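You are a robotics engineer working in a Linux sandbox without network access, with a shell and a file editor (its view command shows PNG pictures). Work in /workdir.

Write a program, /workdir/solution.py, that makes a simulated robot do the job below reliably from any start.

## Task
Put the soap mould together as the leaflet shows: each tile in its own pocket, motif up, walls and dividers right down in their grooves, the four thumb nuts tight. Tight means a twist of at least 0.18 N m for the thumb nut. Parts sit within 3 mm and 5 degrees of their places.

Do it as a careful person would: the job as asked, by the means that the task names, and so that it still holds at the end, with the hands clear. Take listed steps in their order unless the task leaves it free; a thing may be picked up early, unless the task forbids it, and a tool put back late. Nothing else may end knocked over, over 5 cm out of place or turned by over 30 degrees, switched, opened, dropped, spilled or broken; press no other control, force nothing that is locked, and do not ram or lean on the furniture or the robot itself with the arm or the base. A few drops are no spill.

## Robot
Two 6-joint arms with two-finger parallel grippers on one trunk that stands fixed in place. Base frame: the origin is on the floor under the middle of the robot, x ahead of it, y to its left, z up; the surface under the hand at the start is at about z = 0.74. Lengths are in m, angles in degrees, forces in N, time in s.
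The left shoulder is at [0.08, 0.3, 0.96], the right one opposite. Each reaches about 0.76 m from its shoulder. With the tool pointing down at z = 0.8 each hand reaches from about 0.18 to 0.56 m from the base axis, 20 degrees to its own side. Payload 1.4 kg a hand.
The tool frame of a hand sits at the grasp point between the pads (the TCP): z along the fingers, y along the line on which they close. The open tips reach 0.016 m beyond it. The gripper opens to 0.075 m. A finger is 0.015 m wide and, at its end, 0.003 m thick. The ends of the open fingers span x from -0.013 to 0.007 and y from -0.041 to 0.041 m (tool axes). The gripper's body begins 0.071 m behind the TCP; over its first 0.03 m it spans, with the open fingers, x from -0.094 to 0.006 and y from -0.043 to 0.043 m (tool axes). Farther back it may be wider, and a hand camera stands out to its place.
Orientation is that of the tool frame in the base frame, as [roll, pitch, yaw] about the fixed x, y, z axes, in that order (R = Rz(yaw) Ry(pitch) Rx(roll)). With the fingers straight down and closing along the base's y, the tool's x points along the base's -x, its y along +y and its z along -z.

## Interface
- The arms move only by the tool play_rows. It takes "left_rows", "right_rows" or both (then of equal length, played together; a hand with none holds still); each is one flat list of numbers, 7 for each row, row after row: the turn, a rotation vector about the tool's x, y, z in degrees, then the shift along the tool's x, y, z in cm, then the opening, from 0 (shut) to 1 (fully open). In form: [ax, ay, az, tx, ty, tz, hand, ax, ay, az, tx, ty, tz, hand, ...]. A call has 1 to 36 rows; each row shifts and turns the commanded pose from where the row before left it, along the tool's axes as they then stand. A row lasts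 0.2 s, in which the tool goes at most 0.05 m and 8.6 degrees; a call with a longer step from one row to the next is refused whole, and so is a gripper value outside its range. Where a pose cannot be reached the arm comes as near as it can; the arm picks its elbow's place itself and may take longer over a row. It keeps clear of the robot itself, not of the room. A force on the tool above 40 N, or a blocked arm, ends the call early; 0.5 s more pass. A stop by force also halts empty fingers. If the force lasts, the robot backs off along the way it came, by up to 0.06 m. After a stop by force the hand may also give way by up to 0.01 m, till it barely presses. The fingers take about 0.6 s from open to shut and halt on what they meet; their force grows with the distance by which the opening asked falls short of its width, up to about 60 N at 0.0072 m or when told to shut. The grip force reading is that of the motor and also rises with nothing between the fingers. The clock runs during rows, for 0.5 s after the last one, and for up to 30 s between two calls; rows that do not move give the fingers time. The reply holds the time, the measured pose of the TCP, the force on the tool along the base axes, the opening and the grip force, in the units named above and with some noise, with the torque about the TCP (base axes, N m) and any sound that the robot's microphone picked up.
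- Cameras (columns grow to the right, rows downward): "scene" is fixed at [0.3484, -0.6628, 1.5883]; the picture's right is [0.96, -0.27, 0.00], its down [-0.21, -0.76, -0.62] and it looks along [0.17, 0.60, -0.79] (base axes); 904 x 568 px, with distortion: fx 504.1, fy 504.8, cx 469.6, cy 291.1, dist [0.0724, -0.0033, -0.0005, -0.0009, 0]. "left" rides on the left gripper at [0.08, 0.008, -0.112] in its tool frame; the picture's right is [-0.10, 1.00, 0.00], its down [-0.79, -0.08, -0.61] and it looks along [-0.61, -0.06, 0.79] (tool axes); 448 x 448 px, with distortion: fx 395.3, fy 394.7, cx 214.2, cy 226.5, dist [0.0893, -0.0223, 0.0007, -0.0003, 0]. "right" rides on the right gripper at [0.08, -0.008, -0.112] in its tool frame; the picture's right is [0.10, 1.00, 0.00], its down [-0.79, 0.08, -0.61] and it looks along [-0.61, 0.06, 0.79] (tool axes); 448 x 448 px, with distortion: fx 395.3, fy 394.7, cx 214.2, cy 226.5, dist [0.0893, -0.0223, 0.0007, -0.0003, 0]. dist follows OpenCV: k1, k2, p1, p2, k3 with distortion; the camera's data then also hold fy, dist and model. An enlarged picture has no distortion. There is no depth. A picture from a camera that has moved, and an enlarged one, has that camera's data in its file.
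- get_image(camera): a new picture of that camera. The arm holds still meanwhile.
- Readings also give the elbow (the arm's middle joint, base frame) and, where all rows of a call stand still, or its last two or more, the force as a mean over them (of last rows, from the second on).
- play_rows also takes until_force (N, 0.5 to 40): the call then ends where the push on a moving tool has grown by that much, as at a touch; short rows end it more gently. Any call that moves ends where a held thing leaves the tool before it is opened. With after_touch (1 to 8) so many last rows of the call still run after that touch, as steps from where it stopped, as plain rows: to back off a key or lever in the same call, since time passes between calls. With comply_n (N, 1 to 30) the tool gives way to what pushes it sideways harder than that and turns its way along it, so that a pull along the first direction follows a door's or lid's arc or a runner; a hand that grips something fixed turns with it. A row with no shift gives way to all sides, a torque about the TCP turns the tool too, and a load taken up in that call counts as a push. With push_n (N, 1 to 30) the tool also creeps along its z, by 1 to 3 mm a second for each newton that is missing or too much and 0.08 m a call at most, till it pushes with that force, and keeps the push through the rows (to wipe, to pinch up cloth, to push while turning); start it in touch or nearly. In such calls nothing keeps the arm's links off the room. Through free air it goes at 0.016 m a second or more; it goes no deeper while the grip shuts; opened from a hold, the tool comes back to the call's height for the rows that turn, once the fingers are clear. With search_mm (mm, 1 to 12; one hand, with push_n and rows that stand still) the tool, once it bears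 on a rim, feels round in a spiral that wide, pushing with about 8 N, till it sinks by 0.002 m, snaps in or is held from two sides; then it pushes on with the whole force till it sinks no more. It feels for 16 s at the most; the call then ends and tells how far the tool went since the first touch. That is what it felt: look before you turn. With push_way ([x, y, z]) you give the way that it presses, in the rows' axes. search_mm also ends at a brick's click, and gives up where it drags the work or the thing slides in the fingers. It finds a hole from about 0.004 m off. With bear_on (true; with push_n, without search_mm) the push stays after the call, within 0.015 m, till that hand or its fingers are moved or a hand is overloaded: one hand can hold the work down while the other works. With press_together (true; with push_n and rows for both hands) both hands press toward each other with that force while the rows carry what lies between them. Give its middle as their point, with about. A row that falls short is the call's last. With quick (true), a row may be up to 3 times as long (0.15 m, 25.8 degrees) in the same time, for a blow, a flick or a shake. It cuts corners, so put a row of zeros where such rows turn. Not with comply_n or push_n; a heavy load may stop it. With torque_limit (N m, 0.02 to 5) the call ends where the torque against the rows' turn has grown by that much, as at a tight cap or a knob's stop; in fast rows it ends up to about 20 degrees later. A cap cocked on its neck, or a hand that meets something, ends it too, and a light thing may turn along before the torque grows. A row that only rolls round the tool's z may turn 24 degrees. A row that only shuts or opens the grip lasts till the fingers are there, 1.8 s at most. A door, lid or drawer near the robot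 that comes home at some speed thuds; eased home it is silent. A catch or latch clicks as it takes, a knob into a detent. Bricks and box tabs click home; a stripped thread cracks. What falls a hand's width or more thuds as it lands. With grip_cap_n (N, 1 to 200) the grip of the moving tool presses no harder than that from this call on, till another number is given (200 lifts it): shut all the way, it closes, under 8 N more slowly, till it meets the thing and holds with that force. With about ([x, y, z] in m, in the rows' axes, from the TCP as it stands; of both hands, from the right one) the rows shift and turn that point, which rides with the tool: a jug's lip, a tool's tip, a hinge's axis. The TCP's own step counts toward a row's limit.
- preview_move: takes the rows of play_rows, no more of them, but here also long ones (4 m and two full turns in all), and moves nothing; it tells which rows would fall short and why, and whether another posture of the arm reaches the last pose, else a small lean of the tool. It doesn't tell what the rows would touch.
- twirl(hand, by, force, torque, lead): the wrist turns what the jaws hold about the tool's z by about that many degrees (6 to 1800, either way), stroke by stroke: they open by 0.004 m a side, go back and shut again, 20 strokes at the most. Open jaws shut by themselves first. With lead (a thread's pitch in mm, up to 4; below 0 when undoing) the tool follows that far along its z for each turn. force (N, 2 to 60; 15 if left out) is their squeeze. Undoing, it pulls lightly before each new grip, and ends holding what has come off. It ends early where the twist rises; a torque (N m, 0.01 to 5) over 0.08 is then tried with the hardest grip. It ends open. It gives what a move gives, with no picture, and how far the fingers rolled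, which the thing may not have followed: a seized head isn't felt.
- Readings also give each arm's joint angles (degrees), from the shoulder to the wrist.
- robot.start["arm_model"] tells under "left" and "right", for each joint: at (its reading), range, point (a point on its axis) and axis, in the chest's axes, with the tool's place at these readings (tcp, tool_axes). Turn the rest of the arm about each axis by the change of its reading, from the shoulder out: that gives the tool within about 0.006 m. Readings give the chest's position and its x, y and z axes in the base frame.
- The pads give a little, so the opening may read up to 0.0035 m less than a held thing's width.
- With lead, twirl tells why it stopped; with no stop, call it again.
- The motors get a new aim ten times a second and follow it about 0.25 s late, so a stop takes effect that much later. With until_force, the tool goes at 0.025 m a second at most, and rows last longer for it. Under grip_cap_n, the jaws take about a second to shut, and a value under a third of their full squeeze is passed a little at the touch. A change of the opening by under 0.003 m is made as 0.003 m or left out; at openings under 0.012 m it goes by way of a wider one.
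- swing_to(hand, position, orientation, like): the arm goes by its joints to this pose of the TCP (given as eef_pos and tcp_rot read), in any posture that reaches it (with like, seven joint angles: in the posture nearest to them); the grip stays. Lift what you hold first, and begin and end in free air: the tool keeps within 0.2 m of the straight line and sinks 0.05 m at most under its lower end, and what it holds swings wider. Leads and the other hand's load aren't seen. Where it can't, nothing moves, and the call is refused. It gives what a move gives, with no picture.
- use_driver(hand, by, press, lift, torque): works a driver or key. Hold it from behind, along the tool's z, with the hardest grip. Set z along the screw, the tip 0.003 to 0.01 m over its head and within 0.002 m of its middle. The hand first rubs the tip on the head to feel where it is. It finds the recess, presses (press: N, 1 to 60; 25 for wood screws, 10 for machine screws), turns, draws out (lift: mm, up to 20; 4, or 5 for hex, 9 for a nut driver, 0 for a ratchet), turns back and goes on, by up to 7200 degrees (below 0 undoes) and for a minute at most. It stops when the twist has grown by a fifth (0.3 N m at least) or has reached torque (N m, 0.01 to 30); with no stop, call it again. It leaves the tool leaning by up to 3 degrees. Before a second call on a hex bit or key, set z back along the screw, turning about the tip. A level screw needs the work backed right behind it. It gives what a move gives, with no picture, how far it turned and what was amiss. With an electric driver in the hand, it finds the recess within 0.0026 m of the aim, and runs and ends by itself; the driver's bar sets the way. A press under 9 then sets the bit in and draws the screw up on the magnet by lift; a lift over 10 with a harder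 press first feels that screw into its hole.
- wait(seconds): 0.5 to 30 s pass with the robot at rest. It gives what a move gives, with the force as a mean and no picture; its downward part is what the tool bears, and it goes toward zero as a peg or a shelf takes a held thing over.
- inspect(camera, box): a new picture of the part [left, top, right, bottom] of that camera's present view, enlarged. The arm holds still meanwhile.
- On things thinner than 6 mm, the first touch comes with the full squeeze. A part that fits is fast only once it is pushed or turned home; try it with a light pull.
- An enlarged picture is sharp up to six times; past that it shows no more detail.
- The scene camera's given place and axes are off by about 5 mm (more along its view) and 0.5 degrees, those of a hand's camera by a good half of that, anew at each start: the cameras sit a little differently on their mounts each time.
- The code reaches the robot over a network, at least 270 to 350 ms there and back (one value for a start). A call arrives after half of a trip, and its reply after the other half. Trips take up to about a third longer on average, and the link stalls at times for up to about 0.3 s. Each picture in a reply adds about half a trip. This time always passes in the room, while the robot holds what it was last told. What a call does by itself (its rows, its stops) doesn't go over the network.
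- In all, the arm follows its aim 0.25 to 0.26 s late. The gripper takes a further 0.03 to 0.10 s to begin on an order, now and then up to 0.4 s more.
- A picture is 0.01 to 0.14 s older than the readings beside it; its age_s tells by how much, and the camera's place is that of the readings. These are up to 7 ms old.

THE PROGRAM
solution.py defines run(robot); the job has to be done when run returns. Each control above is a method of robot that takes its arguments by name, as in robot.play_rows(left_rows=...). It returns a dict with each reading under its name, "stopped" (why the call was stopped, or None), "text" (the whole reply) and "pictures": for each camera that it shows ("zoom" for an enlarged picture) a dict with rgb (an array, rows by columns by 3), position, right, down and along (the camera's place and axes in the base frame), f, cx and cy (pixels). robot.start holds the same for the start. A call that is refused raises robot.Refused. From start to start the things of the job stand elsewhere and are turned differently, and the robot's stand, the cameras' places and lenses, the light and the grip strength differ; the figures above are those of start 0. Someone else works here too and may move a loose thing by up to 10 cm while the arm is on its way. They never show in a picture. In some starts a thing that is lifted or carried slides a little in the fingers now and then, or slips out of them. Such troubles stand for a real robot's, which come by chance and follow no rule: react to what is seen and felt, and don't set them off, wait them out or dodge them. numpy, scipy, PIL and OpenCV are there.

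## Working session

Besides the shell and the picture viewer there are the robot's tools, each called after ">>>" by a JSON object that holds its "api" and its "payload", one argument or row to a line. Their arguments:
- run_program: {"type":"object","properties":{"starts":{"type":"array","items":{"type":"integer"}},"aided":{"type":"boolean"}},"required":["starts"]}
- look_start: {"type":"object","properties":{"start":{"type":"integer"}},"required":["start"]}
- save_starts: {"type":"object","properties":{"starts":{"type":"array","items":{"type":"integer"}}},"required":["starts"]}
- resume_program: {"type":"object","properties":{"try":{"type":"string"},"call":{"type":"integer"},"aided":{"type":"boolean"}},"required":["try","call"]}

Start 0 reads:
t: 0.0
left_eef_pos: [0.3486, 0.2937, 0.9863]
left_tcp_rot: [-179.6, 0.4, 179.8]
left_ft_force: [0.1, 0.3, 0.5]
left_moment: [0.02, 0.0, -0.06]
left_opening: 0.0751
left_finger_force: 0.1
left_joint angles: [0.9, 12.9, 0.0, 88.6, 78.1, 89.6, 0.7]
left_elbow: [0.1388, 0.299, 1.217]
right_eef_pos: [0.2675, -0.0609, 0.9863]
right_tcp_rot: [179.9, 0.3, -179.8]
right_ft_force: [-0.1, -0.8, -0.2]
right_moment: [0.0, 0.02, -0.03]
right_opening: 0.0751
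right_finger_force: 0.0
right_joint angles: [43.7, 16.4, 0.0, 84.3, 79.1, 90.2, 43.4]
right_elbow: [0.128, -0.2347, 1.2129]
chest position: [0.0, -0.0001, 0.96]
chest axes: [[1.0, -0.0002, 0.0], [0.0002, 1.0, 0.0], [0.0, 0.0, 1.0]]
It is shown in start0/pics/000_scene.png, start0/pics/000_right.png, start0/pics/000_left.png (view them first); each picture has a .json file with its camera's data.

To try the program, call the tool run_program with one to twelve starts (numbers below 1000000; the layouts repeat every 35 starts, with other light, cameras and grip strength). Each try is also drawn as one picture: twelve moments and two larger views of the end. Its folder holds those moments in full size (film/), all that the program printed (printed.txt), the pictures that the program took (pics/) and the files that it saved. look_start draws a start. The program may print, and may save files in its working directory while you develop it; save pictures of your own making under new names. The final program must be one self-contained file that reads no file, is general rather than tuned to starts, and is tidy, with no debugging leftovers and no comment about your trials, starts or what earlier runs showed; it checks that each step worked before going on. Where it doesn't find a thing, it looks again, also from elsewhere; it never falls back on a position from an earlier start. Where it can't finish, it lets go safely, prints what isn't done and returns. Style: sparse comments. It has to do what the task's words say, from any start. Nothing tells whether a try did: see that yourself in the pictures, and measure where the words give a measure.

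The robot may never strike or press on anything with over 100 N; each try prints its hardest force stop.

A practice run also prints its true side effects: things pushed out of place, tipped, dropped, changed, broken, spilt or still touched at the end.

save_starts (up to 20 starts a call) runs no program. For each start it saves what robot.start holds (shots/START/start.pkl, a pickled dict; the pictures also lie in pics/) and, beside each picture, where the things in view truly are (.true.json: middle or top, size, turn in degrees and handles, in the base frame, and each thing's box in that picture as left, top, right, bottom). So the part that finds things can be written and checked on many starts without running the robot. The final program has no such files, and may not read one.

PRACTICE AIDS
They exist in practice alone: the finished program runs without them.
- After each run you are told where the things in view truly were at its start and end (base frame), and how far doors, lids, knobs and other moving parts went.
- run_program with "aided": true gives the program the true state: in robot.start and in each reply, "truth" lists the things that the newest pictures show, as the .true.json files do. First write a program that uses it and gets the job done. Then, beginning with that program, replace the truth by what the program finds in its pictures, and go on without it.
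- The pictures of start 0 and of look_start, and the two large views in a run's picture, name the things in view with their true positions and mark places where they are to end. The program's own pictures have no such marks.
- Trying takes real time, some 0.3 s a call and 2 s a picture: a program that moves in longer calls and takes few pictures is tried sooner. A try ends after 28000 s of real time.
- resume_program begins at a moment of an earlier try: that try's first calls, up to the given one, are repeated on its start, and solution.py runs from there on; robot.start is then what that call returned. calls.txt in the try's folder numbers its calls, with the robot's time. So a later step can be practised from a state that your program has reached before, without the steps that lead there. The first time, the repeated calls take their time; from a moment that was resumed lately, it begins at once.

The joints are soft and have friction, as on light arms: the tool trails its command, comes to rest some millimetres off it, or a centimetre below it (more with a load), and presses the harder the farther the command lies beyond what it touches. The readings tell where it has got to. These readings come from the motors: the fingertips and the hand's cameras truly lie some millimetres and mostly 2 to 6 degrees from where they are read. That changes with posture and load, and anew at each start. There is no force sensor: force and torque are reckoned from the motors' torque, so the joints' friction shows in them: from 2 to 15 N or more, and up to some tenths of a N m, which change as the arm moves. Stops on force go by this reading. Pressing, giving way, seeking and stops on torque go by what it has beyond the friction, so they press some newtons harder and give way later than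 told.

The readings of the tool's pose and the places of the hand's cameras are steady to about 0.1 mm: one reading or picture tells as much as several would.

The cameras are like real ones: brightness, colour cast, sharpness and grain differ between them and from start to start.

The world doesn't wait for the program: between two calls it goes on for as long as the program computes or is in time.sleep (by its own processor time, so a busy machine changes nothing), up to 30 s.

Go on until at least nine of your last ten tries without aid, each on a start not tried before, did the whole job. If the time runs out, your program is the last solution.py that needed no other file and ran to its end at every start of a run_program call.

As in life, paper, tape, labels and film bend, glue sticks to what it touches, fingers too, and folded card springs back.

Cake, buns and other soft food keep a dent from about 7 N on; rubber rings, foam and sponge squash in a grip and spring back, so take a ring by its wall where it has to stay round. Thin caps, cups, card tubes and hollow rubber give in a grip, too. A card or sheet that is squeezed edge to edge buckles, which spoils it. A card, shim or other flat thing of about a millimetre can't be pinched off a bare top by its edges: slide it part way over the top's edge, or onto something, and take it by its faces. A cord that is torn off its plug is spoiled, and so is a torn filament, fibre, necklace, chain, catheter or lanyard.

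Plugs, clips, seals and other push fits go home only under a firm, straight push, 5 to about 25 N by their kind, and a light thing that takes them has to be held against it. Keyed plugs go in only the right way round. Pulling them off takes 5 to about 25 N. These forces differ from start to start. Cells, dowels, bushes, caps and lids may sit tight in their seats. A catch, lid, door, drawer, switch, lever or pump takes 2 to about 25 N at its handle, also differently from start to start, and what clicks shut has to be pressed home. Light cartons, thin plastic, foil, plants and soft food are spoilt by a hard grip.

```bash
cd /workdir; ls -laR . | head -50; nproc; free -g; python3 --version; pip list 2>/dev/null
```

```text
.:
total 16
drwxr-xr-x  4 agent agent 4096 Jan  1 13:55 .
drwxr-xr-x 22 root  root  4096 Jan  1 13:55 ..
drwxr-xr-x  2 agent agent 4096 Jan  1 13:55 pics
drwxr-xr-x  3 agent agent 4096 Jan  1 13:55 start0

./pics:
total 8
drwxr-xr-x 2 agent agent 4096 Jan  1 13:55 .
drwxr-xr-x 4 agent agent 4096 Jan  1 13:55 ..

./start0:
total 12
drwxr-xr-x 3 agent agent 4096 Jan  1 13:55 .
drwxr-xr-x 4 agent agent 4096 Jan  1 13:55 ..
drwxr-xr-x 2 agent agent 4096 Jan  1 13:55 pics

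./start0/pics:
total 1244
drwxr-xr-x 2 agent agent   4096 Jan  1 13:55 .
drwxr-xr-x 3 agent agent   4096 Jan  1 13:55 ..
-rw-r--r-- 1 agent agent    279 Jan  1  1970 000_left.json
-rw-r--r-- 1 agent agent 257796 Jan  1  1970 000_left.png
-rw-r--r-- 1 agent agent    277 Jan  1  1970 000_right.json
-rw-r--r-- 1 agent agent 273414 Jan  1  1970 000_right.png
-rw-r--r-- 1 agent agent    279 Jan  1  1970 000_scene.json
-rw-r--r-- 1 agent agent 718545 Jan  1  1970 000_scene.png
2
               total        used        free      shared  buff/cache   available
Mem:               3           0           3           0           0           3
Swap:              0           0           0
Python 3.13.15
```

View /workdir/start0/pics/000_scene.png

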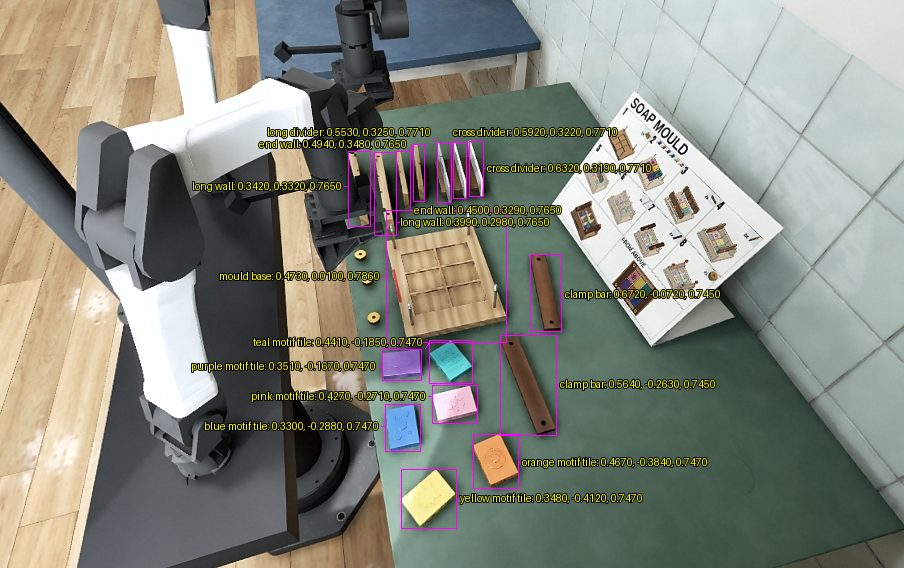

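View /workdir/start0/pics/000_right.png

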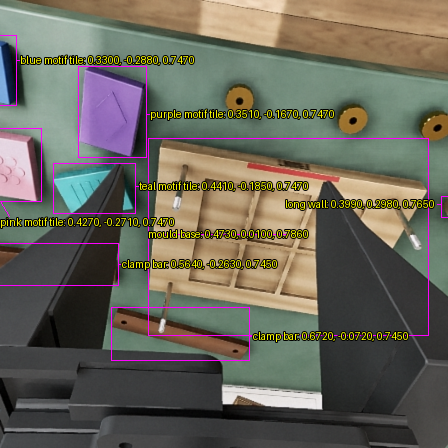

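View /workdir/start0/pics/000_left.png

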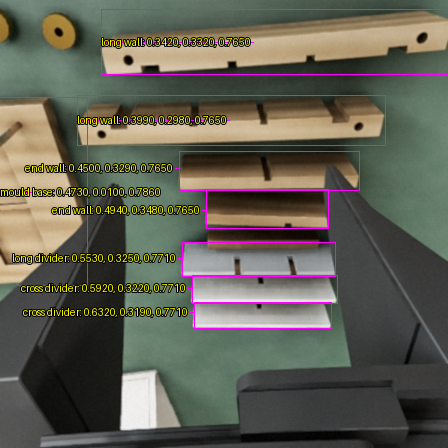

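>>> {"api": "save_starts", "payload": {
  "starts": [0,1,2,3,4,5,6,7,8,9,10,11,12,13,14,15,16,17,18,19]
}}

```text
shots/0: start.pkl, pics/000_scene.true.json, pics/000_right.true.json, pics/000_left.true.json
shots/1: start.pkl, pics/000_scene.true.json, pics/000_right.true.json, pics/000_left.true.json
shots/2: start.pkl, pics/000_scene.true.json, pics/000_right.true.json, pics/000_left.true.json
shots/3: start.pkl, pics/000_scene.true.json, pics/000_right.true.json, pics/000_left.true.json
shots/4: start.pkl, pics/000_scene.true.json, pics/000_right.true.json, pics/000_left.true.json
shots/5: start.pkl, pics/000_scene.true.json, pics/000_right.true.json, pics/000_left.true.json
shots/6: start.pkl, pics/000_scene.true.json, pics/000_right.true.json, pics/000_left.true.json
shots/7: start.pkl, pics/000_scene.true.json, pics/000_right.true.json, pics/000_left.true.json
shots/8: start.pkl, pics/000_scene.true.json, pics/000_right.true.json, pics/000_left.true.json
shots/9: start.pkl, pics/000_scene.true.json, pics/000_right.true.json, pics/000_left.true.json
shots/10: start.pkl, pics/000_scene.true.json, pics/000_right.true.json, pics/000_left.true.json
shots/11: start.pkl, pics/000_scene.true.json, pics/000_right.true.json, pics/000_left.true.json
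shots/12: start.pkl, pics/000_scene.true.json, pics/000_right.true.json, pics/000_left.true.json
shots/13: start.pkl, pics/000_scene.true.json, pics/000_right.true.json, pics/000_left.true.json
shots/14: start.pkl, pics/000_scene.true.json, pics/000_right.true.json, pics/000_left.true.json
shots/15: start.pkl, pics/000_scene.true.json, pics/000_right.true.json, pics/000_left.true.json
shots/16: start.pkl, pics/000_scene.true.json, pics/000_right.true.json, pics/000_left.true.json
shots/17: start.pkl, pics/000_scene.true.json, pics/000_right.true.json, pics/000_left.true.json
shots/18: start.pkl, pics/000_scene.true.json, pics/000_right.true.json, pics/000_left.true.json
shots/19: start.pkl, pics/000_scene.true.json, pics/000_right.true.json, pics/000_left.true.json
```

```bash
cd /workdir; cat start0/pics/*.json; python3 -c "
import numpy, scipy, cv2, PIL
print(numpy.__version__, scipy.__version__, cv2.__version__, PIL.__version__)"; python3 -c "import matplotlib; print(matplotlib.__version__)"; python3 -c "import skimage"; which gcc g++; df -h .
```

```text
{"position": [0.2674, 0.3028, 1.0977], "right": [0.1024, 0.9947, -0.0053], "down": [0.7814, -0.0771, 0.6192], "along": [0.6155, -0.0676, -0.7852], "f": 395.3, "cx": 214.2, "cy": 226.5, "fy": 394.7, "dist": [0.0893, -0.0223, 0.0007, -0.0003, 0], "model": "radial", "age_s": 0.093}{"position": [0.1868, -0.0682, 1.0987], "right": [-0.1003, 0.995, 0.0002], "down": [0.7828, 0.0788, 0.6173], "along": [0.6141, 0.0621, -0.7868], "f": 395.3, "cx": 214.2, "cy": 226.5, "fy": 394.7, "dist": [0.0893, -0.0223, 0.0007, -0.0003, 0], "model": "radial", "age_s": 0.098}{"position": [0.3484, -0.6628, 1.5883], "right": [0.9634, -0.2681, 0.0], "down": [-0.2107, -0.7571, -0.6185], "along": [0.1658, 0.5958, -0.7858], "f": 504.1, "cx": 469.6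, "cy": 291.1, "fy": 504.8, "dist": [0.0724, -0.0033, -0.0005, -0.0009, 0], "model": "radial", "age_s": 0.079}2.3.5 1.16.1 4.12.0 12.3.0
Filesystem      Size  Used Avail Use% Mounted on
/dev/vda        252G  1.4G   80G   2% /Traceback (most recent call last):
  File "<string>", line 1, in <module>
    import matplotlib; print(matplotlib.__version__)
    ^^^^^^^^^^^^^^^^^
ModuleNotFoundError: No module named 'matplotlib'
Traceback (most recent call last):
  File "<string>", line 1, in <module>
    import skimage
ModuleNotFoundError: No module named 'skimage'
which: no gcc in (/usr/local/sbin:/usr/local/bin:/usr/sbin:/usr/bin:/sbin:/bin)
which: no g++ in (/usr/local/sbin:/usr/local/bin:/usr/sbin:/usr/bin:/sbin:/bin)
```

>>> {"api": "save_starts", "payload": {
  "starts": [20,21,22,23,24,25,26,27,28,29,30,31,32,33,34]
}}

```text
shots/20: start.pkl, pics/000_scene.true.json, pics/000_right.true.json, pics/000_left.true.json
shots/21: start.pkl, pics/000_scene.true.json, pics/000_right.true.json, pics/000_left.true.json
shots/22: start.pkl, pics/000_scene.true.json, pics/000_right.true.json, pics/000_left.true.json
shots/23: start.pkl, pics/000_scene.true.json, pics/000_right.true.json, pics/000_left.true.json
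shots/24: start.pkl, pics/000_scene.true.json, pics/000_right.true.json, pics/000_left.true.json
shots/25: start.pkl, pics/000_scene.true.json, pics/000_right.true.json, pics/000_left.true.json
shots/26: start.pkl, pics/000_scene.true.json, pics/000_right.true.json, pics/000_left.true.json
shots/27: start.pkl, pics/000_scene.true.json, pics/000_right.true.json, pics/000_left.true.json
shots/28: start.pkl, pics/000_scene.true.json, pics/000_right.true.json, pics/000_left.true.json
shots/29: start.pkl, pics/000_scene.true.json, pics/000_right.true.json, pics/000_left.true.json
shots/30: start.pkl, pics/000_scene.true.json, pics/000_right.true.json, pics/000_left.true.json
shots/31: start.pkl, pics/000_scene.true.json, pics/000_right.true.json, pics/000_left.true.json
shots/32: start.pkl, pics/000_scene.true.json, pics/000_right.true.json, pics/000_left.true.json
shots/33: start.pkl, pics/000_scene.true.json, pics/000_right.true.json, pics/000_left.true.json
shots/34: start.pkl, pics/000_scene.true.json, pics/000_right.true.json, pics/000_left.true.json
```

```bash
cd /workdir; ls shots/0 shots/0/pics; cat shots/0/pics/000_scene.true.json; echo; cat shots/0/pics/000_right.true.json; echo; python3 -c "
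import pickle
d=pickle.load(open('shots/0/start.pkl','rb'))
for k,v in d.items():
    if k=='pictures':
        for c,p in v.items():
            print(c,{a:(b.shape if a=='rgb' else b) for a,b in p.items()})
    else: print(k,repr(v))
"
```

```text
shots/0:
pics
start.pkl

shots/0/pics:
000_left.json
000_left.png
000_left.true.json
000_right.json
000_right.png
000_right.true.json
000_scene.json
000_scene.png
000_scene.true.json
{"time_s": 0.0, "things": [{"name": "mould base", "centre": [0.473, 0.01, 0.786], "size": [0.26, 0.2, 0.091], "yaw": -91.0, "tilt": 0, "foot_top_z": [0.74, 0.831], "box": [386, 210, 506, 342]}, {"name": "pink motif tile", "centre": [0.427, -0.271, 0.747], "size": [0.05, 0.07, 0.014], "yaw": -91.0, "tilt": 0, "foot_top_z": [0.74, 0.754], "box": [432, 385, 477, 423]}, {"name": "yellow motif tile", "centre": [0.348, -0.412, 0.747], "size": [0.05, 0.07, 0.014], "yaw": 116.0, "tilt": 0, "foot_top_z": [0.74, 0.754], "box": [401, 469, 456, 528]}, {"name": "teal motif tile", "centre": [0.441, -0.185, 0.747], "size": [0.05, 0.07, 0.014], "yaw": 20.0, "tilt": 0, "foot_top_z": [0.74, 0.754], "box": [429, 340, 472, 383]}, {"name": "purple motif tile", "centre": [0.351, -0.167, 0.747], "size": [0.05, 0.07, 0.014], "yaw": -99.0, "tilt": 0, "foot_top_z": [0.74, 0.754], "box": [382, 349, 421, 380]}, {"name": "orange motif tile", "centre": [0.467, -0.384, 0.747], "size": [0.05, 0.07, 0.014], "yaw": -172.0, "tilt": 0, "foot_top_z": [0.74, 0.754], "box": [473, 434, 518, 488]}, {"name": "blue motif tile", "centre": [0.33, -0.288, 0.747], "size": [0.05, 0.07, 0.014], "yaw": -3.0, "tilt": 0, "foot_top_z": [0.74, 0.754], "box": [385, 404, 420, 451]}, {"name": "long wall", "centre": [0.342, 0.332, 0.765], "size": [0.244, 0.018, 0.05], "yaw": -92.0, "tilt": 0, "foot_top_z":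 [0.74, 0.79], "box": [348, 151, 370, 226]}, {"name": "end wall", "centre": [0.45, 0.329, 0.765], "size": [0.157, 0.012, 0.05], "yaw": 86.0, "tilt": 0, "foot_top_z": [0.74, 0.79], "box": [396, 151, 410, 210]}, {"name": "cross divider", "centre": [0.592, 0.322, 0.771], "size": [0.155, 0.005, 0.05], "yaw": -95.0, "tilt": 0, "foot_top_z": [0.746, 0.796], "box": [453, 142, 466, 198]}, {"name": "clamp bar", "centre": [0.564, -0.263, 0.745], "size": [0.196, 0.034, 0.01], "yaw": -89.0, "tilt": 0, "foot_top_z": [0.74, 0.75], "box": [500, 335, 556, 435]}, {"name": "long wall", "centre": [0.399, 0.298, 0.765], "size": [0.244, 0.018, 0.05], "yaw": 87.0, "tilt": 0, "foot_top_z": [0.74, 0.79], "box": [374, 152, 396, 235]}, {"name": "end wall", "centre": [0.494, 0.348, 0.765], "size": [0.157, 0.012, 0.05], "yaw": -97.0, "tilt": 0, "foot_top_z": [0.74, 0.79], "box": [413, 144, 424, 201]}, {"name": "cross divider", "centre": [0.632, 0.319, 0.771], "size": [0.155, 0.005, 0.05], "yaw": -95.0, "tilt": 0, "foot_top_z": [0.746, 0.796], "box": [469, 141, 483, 196]}, {"name": "clamp bar", "centre": [0.672, -0.072, 0.745], "size": [0.196, 0.034, 0.01], "yaw": 79.0, "tilt": 0, "foot_top_z": [0.74, 0.75], "box": [530, 254, 561, 331]}, {"name": "long divider", "centre": [0.553, 0.325, 0.771], "size": [0.172, 0.005, 0.05], "yaw": -95.0, "tilt": 0, "foot_top_z": [0.746, 0.796], "box": [437, 142, 451, 202]}]}
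{"time_s": 0.0, "things": [{"name": "mould base", "centre": [0.473, 0.01, 0.786], "size": [0.26, 0.2, 0.091], "yaw": -91.0, "tilt": 0, "foot_top_z": [0.74, 0.831], "box": [148, 138, 428, 335]}, {"name": "pink motif tile", "centre": [0.427, -0.271, 0.747], "size": [0.05, 0.07, 0.014], "yaw": -91.0, "tilt": 0, "foot_top_z": [0.74, 0.754], "box": [-22, 128, 41, 201]}, {"name": "yellow motif tile", "centre": [0.348, -0.412, 0.747], "size": [0.05, 0.07, 0.014], "yaw": 116.0, "tilt": 0, "foot_top_z": [0.74, 0.754]}, {"name": "teal motif tile", "centre": [0.441, -0.185, 0.747], "size": [0.05, 0.07, 0.014], "yaw": 20.0, "tilt": 0, "foot_top_z": [0.74, 0.754], "box": [53, 163, 135, 213]}, {"name": "purple motif tile", "centre": [0.351, -0.167, 0.747], "size": [0.05, 0.07, 0.014], "yaw": -99.0, "tilt": 0, "foot_top_z": [0.74, 0.754], "box": [78, 66, 146, 157]}, {"name": "orange motif tile", "centre": [0.467, -0.384, 0.747], "size": [0.05, 0.07, 0.014], "yaw": -172.0, "tilt": 0, "foot_top_z": [0.74, 0.754]}, {"name": "blue motif tile", "centre": [0.33, -0.288, 0.747], "size": [0.05, 0.07, 0.014], "yaw": -3.0, "tilt": 0, "foot_top_z": [0.74, 0.754], "box": [-24, 35, 16, 105]}, {"name": "long wall", "centre": [0.342, 0.332, 0.765], "size": [0.244, 0.018, 0.05], "yaw": -92.0, "tilt": 0, "foot_top_z": [0.74, 0.79]}, {"name": "end wall", "centre": [0.45, 0.329, 0.765], "size": [0.157, 0.012, 0.05], "yaw": 86.0, "tilt": 0, "foot_top_z": [0.74, 0.79]}, {"name": "cross divider", "centre": [0.592, 0.322, 0.771], "size": [0.155, 0.005, 0.05], "yaw": -95.0, "tilt": 0, "foot_top_z": [0.746, 0.796]}, {"name": "clamp bar", "centre": [0.564, -0.263, 0.745], "size": [0.196, 0.034, 0.01], "yaw": -89.0, "tilt": 0, "foot_top_z": [0.74, 0.75], "box": [-21, 243, 118, 285]}, {"name": "long wall", "centre":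 [0.399, 0.298, 0.765], "size": [0.244, 0.018, 0.05], "yaw": 87.0, "tilt": 0, "foot_top_z": [0.74, 0.79], "box": [441, 196, 449, 217]}, {"name": "end wall", "centre": [0.494, 0.348, 0.765], "size": [0.157, 0.012, 0.05], "yaw": -97.0, "tilt": 0, "foot_top_z": [0.74, 0.79]}, {"name": "cross divider", "centre": [0.632, 0.319, 0.771], "size": [0.155, 0.005, 0.05], "yaw": -95.0, "tilt": 0, "foot_top_z": [0.746, 0.796]}, {"name": "clamp bar", "centre": [0.672, -0.072, 0.745], "size": [0.196, 0.034, 0.01], "yaw": 79.0, "tilt": 0, "foot_top_z": [0.74, 0.75], "box": [111, 307, 249, 360]}, {"name": "long divider", "centre": [0.553, 0.325, 0.771], "size": [0.172, 0.005, 0.05], "yaw": -95.0, "tilt": 0, "foot_top_z": [0.746, 0.796]}]}
stopped None
text 't: 0.0\nleft_eef_pos: [0.3486, 0.2937, 0.9863]\nleft_tcp_rot: [-179.6, 0.4, 179.8]\nleft_ft_force: [0.1, 0.3, 0.5]\nleft_moment: [0.02, 0.0, -0.06]\nleft_opening: 0.0751\nleft_finger_force: 0.1\nleft_joint angles: [0.9, 12.9, 0.0, 88.6, 78.1, 89.6, 0.7]\nleft_elbow: [0.1388, 0.299, 1.217]\nright_eef_pos: [0.2675, -0.0609, 0.9863]\nright_tcp_rot: [179.9, 0.3, -179.8]\nright_ft_force: [-0.1, -0.8, -0.2]\nright_moment: [0.0, 0.02, -0.03]\nright_opening: 0.0751\nright_finger_force: 0.0\nright_joint angles: [43.7, 16.4, 0.0, 84.3, 79.1, 90.2, 43.4]\nright_elbow: [0.128, -0.2347, 1.2129]\nchest position: [0.0, -0.0001, 0.96]\nchest axes: [[1.0, -0.0002, 0.0], [0.0002, 1.0, 0.0], [0.0, 0.0, 1.0]]'
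t 0.0
left_eef_pos [0.3486, 0.2937, 0.9863]
left_tcp_rot [-179.6, 0.4, 179.8]
left_ft_force [0.1, 0.3, 0.5]
left_moment [0.02, 0.0, -0.06]
left_opening 0.0751
left_finger_force 0.1
left_joint angles [0.9, 12.9, 0.0, 88.6, 78.1, 89.6, 0.7]
left_elbow [0.1388, 0.299, 1.217]
right_eef_pos [0.2675, -0.0609, 0.9863]
right_tcp_rot [179.9, 0.3, -179.8]
right_ft_force [-0.1, -0.8, -0.2]
right_moment [0.0, 0.02, -0.03]
right_opening 0.0751
right_finger_force 0.0
right_joint angles [43.7, 16.4, 0.0, 84.3, 79.1, 90.2, 43.4]
right_elbow [0.128, -0.2347, 1.2129]
chest position [0.0, -0.0001, 0.96]
chest axes [[1.0, -0.0002, 0.0], [0.0002, 1.0, 0.0], [0.0, 0.0, 1.0]]
scene {'position': array([ 0.3484, -0.6628,  1.5883]), 'right': array([ 0.9634, -0.2681,  0.    ]), 'down': array([-0.2107, -0.7571, -0.6185]), 'along': array([ 0.1658,  0.5958, -0.7858]), 'f': 504.1, 'cx': 469.6, 'cy': 291.1, 'fy': 504.8, 'dist': array([ 0.0724, -0.0033, -0.0005, -0.0009,  0.    ]), 'model': 'radial', 'age_s': 0.079, 'rgb': (568, 904, 3)}
right {'position': array([ 0.1868, -0.0682,  1.0987]), 'right': array([-1.003e-01,  9.950e-01,  2.000e-04]), 'down': array([0.7828, 0.0788, 0.6173]), 'along': array([ 0.6141,  0.0621, -0.7868]), 'f': 395.3, 'cx': 214.2, 'cy': 226.5, 'fy': 394.7, 'dist': array([ 0.0893, -0.0223,  0.0007, -0.0003,  0.    ]), 'model': 'radial', 'age_s': 0.098, 'rgb': (448, 448, 3)}
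left {'position': array([0.2674, 0.3028, 1.0977]), 'right': array([ 0.1024,  0.9947, -0.0053]), 'down': array([ 0.7814, -0.0771,  0.6192]), 'along': array([ 0.6155, -0.0676, -0.7852]), 'f': 395.3, 'cx': 214.2, 'cy': 226.5, 'fy': 394.7, 'dist': array([ 0.0893, -0.0223,  0.0007, -0.0003,  0.    ]), 'model': 'radial', 'age_s': 0.093, 'rgb': (448, 448, 3)}
arm_model {'left': {'at': [0.93, 12.92, 0.0, 88.63, 78.05, 89.65, 0.71], 'range': [[-148.0, 173.0], [-88.0, 118.0], [0.0, 0.0], [2.0, 175.0], [-88.0, 88.0], [2.0, 178.0], [-118.0, 118.0]], 'point': [[0.06, 0.3, -0.0409], [0.08, 0.2996, 0.0], [0.08, 0.2996, 0.0], [0.139, 0.2987, 0.2573], [0.391, 0.2946, 0.267], [0.431, 0.294, 0.1933], [0.3918, 0.2944, 0.1577]], 'axis': [[0.0, 0.0, -1.0], [0.0163, 0.9999, 0.0], [0.0, 0.0, 0.0], [0.0163, 0.9999, 0.0], [0.0163, 0.9999, 0.0], [0.9998, -0.0163, 0.0069], [-0.0068, 0.0062, 1.0]], 'slides': [False, False, False, False, False, False, False], 'tcp': [0.3487, 0.2937, 0.0264], 'tool_axes': [[-1.0, 0.0039, -0.0068], [0.004, 1.0, -0.0062], [0.0068, -0.0062, -1.0]]}, 'right': {'at': [43.66, 16.36, 0.0, 84.3, 79.09, 90.16, 43.44], 'range': [[-148.0, 173.0], [-88.0, 118.0], [0.0, 0.0], [2.0, 175.0], [-88.0, 88.0], [2.0, 178.0], [-118.0, 118.0]], 'point': [[0.06, -0.3, -0.0409], [0.0745, -0.2862, 0.0], [0.0745, -0.2862, 0.0], [0.1282, -0.2348, 0.2533], [0.3104, -0.0609, 0.2669], [0.3393, -0.0335, 0.1931], [0.3109, -0.0607, 0.1576]], 'axis': [[0.0, 0.0, 1.0], [-0.6904, 0.7234, 0.0], [0.0, 0.0, 0.0], [-0.6904, 0.7234, 0.0], [-0.6904, 0.7234, 0.0], [-0.7234, -0.6904, -0.0044], [0.0051, 0.001, -1.0]], 'slides': [False, False, False, False, False, False, False], 'tcp': [0.2675, -0.0607, 0.0264], 'tool_axes': [[-1.0, -0.0039, -0.0051], [-0.0039, 1.0, 0.0009], [0.0051, 0.001, -1.0]]}}
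```

>>> {"api": "look_start", "payload": {
  "start": 1
}}

```text
t: 0.0
left_eef_pos: [0.2891, 0.1684, 0.9863]
left_tcp_rot: [179.8, 0.2, 179.6]
left_ft_force: [-0.7, -0.2, 0.6]
left_moment: [0.0, -0.01, -0.03]
left_opening: 0.0751
left_finger_force: 0.0
left_joint angles: [25.9, 6.7, 0.0, 96.0, 77.2, 90.3, 25.5]
left_elbow: [0.106, 0.2781, 1.2221]
right_eef_pos: [0.2637, -0.4542, 1.0096]
right_tcp_rot: [-179.5, 0.0, 179.7]
right_ft_force: [-0.6, 0.1, -0.3]
right_moment: [-0.01, 0.0, -0.02]
right_opening: 0.0751
right_finger_force: 0.0
right_joint angles: [-31.7, 4.3, 0.0, 93.3, 82.1, 90.4, -31.4]
right_elbow: [0.094, -0.3208, 1.2228]
chest position: [-0.0001, -0.0, 0.96]
chest axes: [[1.0, -0.0002, 0.0], [0.0002, 1.0, 0.0], [0.0, 0.0, 1.0]]
pictures: runs/003_start1/pics/000_scene.png, runs/003_start1/pics/000_right.png, runs/003_start1/pics/000_left.png
```

```bash
cd /workdir; ls -R runs | head; python3 -c "
import json,pickle,numpy as np
for s in range(35):
    t=json.load(open(f'shots/{s}/pics/000_scene.true.json'))['things']
    d=pickle.load(open(f'shots/{s}/start.pkl','rb'))
    b=[x for x in t if x['name']=='mould base'][0]
    print(s,len(t),b['centre'],b['size'],b['yaw'],b['foot_top_z'],d['pictures']['scene']['position'],d['pictures']['scene']['rgb'].shape,d['pictures']['scene']['f'],d['pictures']['left']['rgb'].shape,d['pictures']['left']['f'],d['left_eef_pos'],d['right_eef_pos'],d['chest position'])
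names=set()
for s in range(35):
  for c in ['scene','left','right']:
    t=json.load(open(f'shots/{s}/pics/000_{c}.true.json'))['things']
    for x in t: names.add((x['name'],tuple(x['size']),x['tilt']))
for n in sorted(names): print(n)
"
python3 -c "
from PIL import Image
import pickle
for g in range(3):
    W=Image.new('RGB',(904*2,568*3))
    for i in range(6):
        s=g*6+i
        d=pickle.load(open(f'/workdir/shots/{s}/start.pkl','rb'))
        W.paste(Image.fromarray(d['pictures']['scene']['rgb']),((i%2)*904,(i//2)*568))
    W.save(f'/workdir/pics/sheet{g}.png')
"
```

```text
runs:
003_start1

runs/003_start1:
pics

runs/003_start1/pics:
000_left.json
000_left.png
000_right.json
0 16 [0.473, 0.01, 0.786] [0.26, 0.2, 0.091] -91.0 [0.74, 0.831] [ 0.3484 -0.6628  1.5883] (568, 904, 3) 504.1 (448, 448, 3) 395.3 [0.3486, 0.2937, 0.9863] [0.2675, -0.0609, 0.9863] [0.0, -0.0001, 0.96]
1 16 [0.468, -0.07, 0.786] [0.26, 0.2, 0.091] -98.0 [0.74, 0.831] [0.1507 0.3894 1.703 ] (568, 904, 3) 599.1 (448, 448, 3) 395.3 [0.2891, 0.1684, 0.9863] [0.2637, -0.4542, 1.0096] [-0.0001, -0.0, 0.96]
2 16 [0.523, 0.044, 0.786] [0.26, 0.2, 0.091] -90.0 [0.74, 0.831] [ 0.2171 -0.6625  1.5753] (568, 904, 3) 515.2 (448, 448, 3) 395.3 [0.2879, 0.1713, 1.0131] [0.2663, -0.0653, 0.9867] [0.0, 0.0, 0.96]
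3 16 [0.63, -0.091, 0.786] [0.26, 0.2, 0.091] -146.0 [0.74, 0.831] [ 0.286  -0.5956  1.7358] (568, 904, 3) 551.6 (448, 448, 3) 395.3 [0.3089, 0.1307, 1.0135] [0.2867, -0.1708, 0.9877] [0.0002, 0.0002, 0.9601]
4 16 [0.473, -0.028, 0.786] [0.26, 0.2, 0.091] 54.0 [0.74, 0.831] [0.1384 0.7385 1.5118] (568, 904, 3) 667.8 (448, 448, 3) 395.3 [0.2851, 0.1761, 1.0192] [0.2766, -0.4368, 0.985] [0.0001, -0.0, 0.9601]
5 16 [0.534, -0.057, 0.786] [0.26, 0.2, 0.091] 168.0 [0.74, 0.831] [-0.0371 -0.8237  1.4369] (568, 904, 3) 679.0 (448, 448, 3) 395.3 [0.3069, 0.1304, 0.9878] [0.2526, -0.1035, 1.0273] [0.0003, 0.0001, 0.9602]
6 16 [0.47, -0.17, 0.786] [0.26, 0.2, 0.091] 8.0 [0.74, 0.831] [-0.1257 -0.8758  1.4363] (568, 904, 3) 654.9 (448, 448, 3) 395.3 [0.2721, 0.0216, 0.9876] [0.3284, -0.2186, 0.9875] [0.0, 0.0, 0.9598]
7 16 [0.427, -0.029, 0.786] [0.26, 0.2, 0.091] 86.0 [0.74, 0.831] [0.0477 0.1746 2.227 ] (568, 904, 3) 762.4 (448, 448, 3) 395.3 [0.2527, 0.4683, 1.018] [0.2481, -0.1167, 1.0265] [-0.0001, -0.0, 0.9601]
8 16 [0.46, -0.046, 0.786] [0.26, 0.2, 0.091] 86.0 [0.74, 0.831] [ 0.0867 -0.8014  1.6545] (568, 904, 3) 580.6 (448, 448, 3) 395.3 [0.295, 0.1551, 1.017] [0.3094, -0.1251, 0.9876] [0.0, -0.0, 0.9601]
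9 16 [0.482, -0.015, 0.786] [0.26, 0.2, 0.091] 172.0 [0.74, 0.831] [ 0.0797 -0.7969  1.5776] (568, 904, 3) 604.8 (448, 448, 3) 395.3 [0.3278, 0.2199, 0.988] [0.3169, -0.1088, 0.9876] [0.0, 0.0, 0.9598]
10 16 [0.449, -0.017, 0.786] [0.26, 0.2, 0.091] -97.0 [0.74, 0.831] [0.1381 0.1751 1.914 ] (568, 904, 3) 543.8 (448, 448, 3) 395.3 [0.2963, 0.153, 0.9866] [0.2795, -0.4312, 0.9851] [0.0001, -0.0, 0.9601]
11 16 [0.481, -0.047, 0.786] [0.26, 0.2, 0.091] -87.0 [0.74, 0.831] [0.4154 0.8316 1.5229] (568, 904, 3) 654.3 (448, 448, 3) 395.3 [0.2403, 0.4824, 0.9842] [0.2771, -0.4365, 0.9846] [-0.0, 0.0001, 0.9597]
12 16 [0.567, -0.09, 0.786] [0.26, 0.2, 0.091] -24.0 [0.74, 0.831] [0.0706 0.6732 1.4442] (568, 904, 3) 607.3 (448, 448, 3) 395.3 [0.2917, 0.1626, 1.0318] [0.3031, -0.1393, 0.9877] [0.0001, -0.0001, 0.9601]
13 16 [0.585, 0.02, 0.786] [0.26, 0.2, 0.091] -9.0 [0.74, 0.831] [0.236  0.67   1.7005] (568, 904, 3) 733.0 (448, 448, 3) 395.3 [0.2337, 0.4902, 0.9859] [0.2822, -0.4289, 0.9857] [0.0002, -0.0001, 0.9599]
14 16 [0.458, 0.078, 0.786] [0.26, 0.2, 0.091] -89.0 [0.74, 0.831] [-0.0229  0.6657  2.0105] (568, 904, 3) 762.4 (448, 448, 3) 395.3 [0.3141, 0.3519, 0.9863] [0.3068, -0.3757, 0.9853] [0.0, 0.0001, 0.9599]
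15 16 [0.5, -0.027, 0.786] [0.26, 0.2, 0.091] -177.0 [0.74, 0.831] [0.3452 0.7963 1.4031] (568, 904, 3) 584.7 (448, 448, 3) 395.3 [0.2954, 0.155, 1.0133] [0.2801, -0.4322, 0.9853] [-0.0, -0.0002, 0.96]
16 16 [0.483, -0.148, 0.786] [0.26, 0.2, 0.091] -180.0 [0.74, 0.831] [ 0.0563 -0.7987  1.6042] (568, 904, 3) 570.2 (448, 448, 3) 395.3 [0.315, 0.1103, 0.9876] [0.2941, -0.158, 0.9876] [0.0, -0.0001, 0.96]
17 16 [0.57, -0.025, 0.786] [0.26, 0.2, 0.091] 93.0 [0.74, 0.831] [0.3705 0.6612 1.6407] (568, 904, 3) 564.6 (448, 448, 3) 395.3 [0.2932, 0.1599, 0.9877] [0.2615, -0.0805, 0.9874] [-0.0002, -0.0001, 0.9599]
18 16 [0.541, 0.032, 0.786] [0.26, 0.2, 0.091] -88.0 [0.74, 0.831] [ 0.0336 -0.631   2.033 ] (568, 904, 3) 762.4 (448, 448, 3) 395.3 [0.3103, 0.2442, 0.9865] [0.2895, -0.4144, 0.985] [-0.0001, 0.0, 0.9601]
19 16 [0.688, -0.014, 0.786] [0.26, 0.2, 0.091] 94.0 [0.74, 0.831] [0.0211 0.8308 1.2173] (568, 904, 3) 671.7 (448, 448, 3) 395.3 [0.3298, 0.2169, 0.9878] [0.2749, -0.4417, 1.0153] [-0.0001, -0.0, 0.9599]
20 16 [0.569, 0.03, 0.786] [0.26, 0.2, 0.091] -95.0 [0.74, 0.831] [-0.1149  1.3554  1.7632] (568, 904, 3) 762.4 (448, 448, 3) 395.3 [0.2898, 0.2701, 1.0099] [0.2935, -0.4043, 0.9837] [-0.0, -0.0, 0.9599]
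21 16 [0.54, 0.039, 0.786] [0.26, 0.2, 0.091] -91.0 [0.74, 0.831] [0.3269 0.8225 1.4897] (568, 904, 3) 634.5 (448, 448, 3) 395.3 [0.2274, 0.495, 0.9862] [0.2849, -0.4211, 0.9831] [-0.0, 0.0, 0.96]
22 16 [0.506, 0.093, 0.786] [0.26, 0.2, 0.091] -105.0 [0.74, 0.831] [-0.4173  0.8594  2.1916] (568, 904, 3) 762.4 (448, 448, 3) 395.3 [0.3292, 0.2869, 0.9877] [0.306, -0.3805, 0.9851] [-0.0, -0.0002, 0.96]
23 16 [0.454, -0.108, 0.786] [0.26, 0.2, 0.091] 94.0 [0.74, 0.831] [-0.283   0.6308  1.8678] (568, 904, 3) 762.4 (448, 448, 3) 395.3 [0.2674, 0.06, 0.9874] [0.2917, -0.1627, 0.9877] [-0.0, -0.0001, 0.96]
24 16 [0.411, 0.028, 0.786] [0.26, 0.2, 0.091] -79.0 [0.74, 0.831] [0.1862 0.8045 1.4346] (568, 904, 3) 683.8 (448, 448, 3) 395.3 [0.3414, 0.3181, 0.9867] [0.2707, -0.0418, 0.9866] [0.0, 0.0, 0.96]
25 16 [0.533, -0.073, 0.786] [0.26, 0.2, 0.091] -96.0 [0.74, 0.831] [0.2015 0.575  1.6829] (568, 904, 3) 762.4 (448, 448, 3) 395.3 [0.2605, 0.4639, 0.9854] [0.3001, -0.1466, 1.0186] [0.0002, 0.0001, 0.9598]
26 16 [0.602, 0.016, 0.786] [0.26, 0.2, 0.091] -134.0 [0.74, 0.831] [0.3413 0.8313 1.4591] (568, 904, 3) 617.6 (448, 448, 3) 395.3 [0.3308, 0.2179, 0.9873] [0.2887, -0.4209, 0.9857] [-0.0001, 0.0001, 0.96]
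27 16 [0.601, 0.011, 0.786] [0.26, 0.2, 0.091] -96.0 [0.74, 0.831] [ 0.2759 -0.0842  1.8861] (568, 904, 3) 560.0 (448, 448, 3) 395.3 [0.3233, 0.2274, 0.9875] [0.2813, -0.4323, 0.985] [0.0001, -0.0001, 0.9601]
28 16 [0.503, 0.043, 0.786] [0.26, 0.2, 0.091] 80.0 [0.74, 0.831] [0.046  1.1321 1.6097] (568, 904, 3) 762.4 (448, 448, 3) 395.3 [0.2844, 0.2748, 1.0095] [0.3064, -0.3761, 0.9862] [-0.0, 0.0001, 0.9598]
29 16 [0.505, -0.061, 0.786] [0.26, 0.2, 0.091] -90.0 [0.74, 0.831] [0.2752 0.6521 1.6415] (568, 904, 3) 713.2 (448, 448, 3) 395.3 [0.2512, 0.4729, 0.9847] [0.2691, -0.4489, 1.0219] [-0.0, -0.0001, 0.96]
30 16 [0.411, 0.027, 0.786] [0.26, 0.2, 0.091] -92.0 [0.74, 0.831] [0.0852 0.7749 1.4205] (568, 904, 3) 721.0 (448, 448, 3) 395.3 [0.2953, 0.2616, 0.9867] [0.2985, -0.3943, 0.9845] [-0.0001, 0.0, 0.9601]
31 16 [0.552, -0.076, 0.786] [0.26, 0.2, 0.091] -1.0 [0.74, 0.831] [-0.5216  0.7517  2.057 ] (568, 904, 3) 762.4 (448, 448, 3) 395.3 [0.2968, 0.1516, 0.9873] [0.3132, -0.1173, 0.9876] [-0.0001, 0.0001, 0.9599]
32 16 [0.619, 0.026, 0.786] [0.26, 0.2, 0.091] 84.0 [0.74, 0.831] [0.0448 1.1337 1.6945] (568, 904, 3) 762.4 (448, 448, 3) 395.3 [0.3336, 0.2072, 0.9879] [0.2657, -0.0663, 0.9876] [0.0001, -0.0, 0.96]
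33 16 [0.475, 0.037, 0.786] [0.26, 0.2, 0.091] -98.0 [0.74, 0.831] [-0.4576  1.0354  2.0222] (568, 904, 3) 762.4 (448, 448, 3) 395.3 [0.3508, 0.2608, 0.9865] [0.2985, -0.3951, 0.9863] [-0.0001, -0.0, 0.96]
34 16 [0.497, 0.056, 0.786] [0.26, 0.2, 0.091] -6.0 [0.74, 0.831] [0.1087 0.7262 1.5098] (568, 904, 3) 588.1 (448, 448, 3) 395.3 [0.2878, 0.2717, 1.0082] [0.2983, -0.396, 0.987] [-0.0002, 0.0, 0.9601]
('blue motif tile', (0.05, 0.07, 0.014), 0)
('clamp bar', (0.196, 0.034, 0.01), 0)
('cross divider', (0.155, 0.005, 0.05), 0)
('end wall', (0.157, 0.012, 0.05), 0)
('long divider', (0.172, 0.005, 0.05), 0)
('long wall', (0.244, 0.018, 0.05), 0)
('mould base', (0.26, 0.2, 0.091), 0)
('orange motif tile', (0.05, 0.07, 0.014), 0)
('pink motif tile', (0.05, 0.07, 0.014), 0)
('purple motif tile', (0.05, 0.07, 0.014), 0)
('teal motif tile', (0.05, 0.07, 0.014), 0)
('thumb nut', (0.026, 0.024, 0.015), 0)
('yellow motif tile', (0.05, 0.07, 0.014), 0)
```

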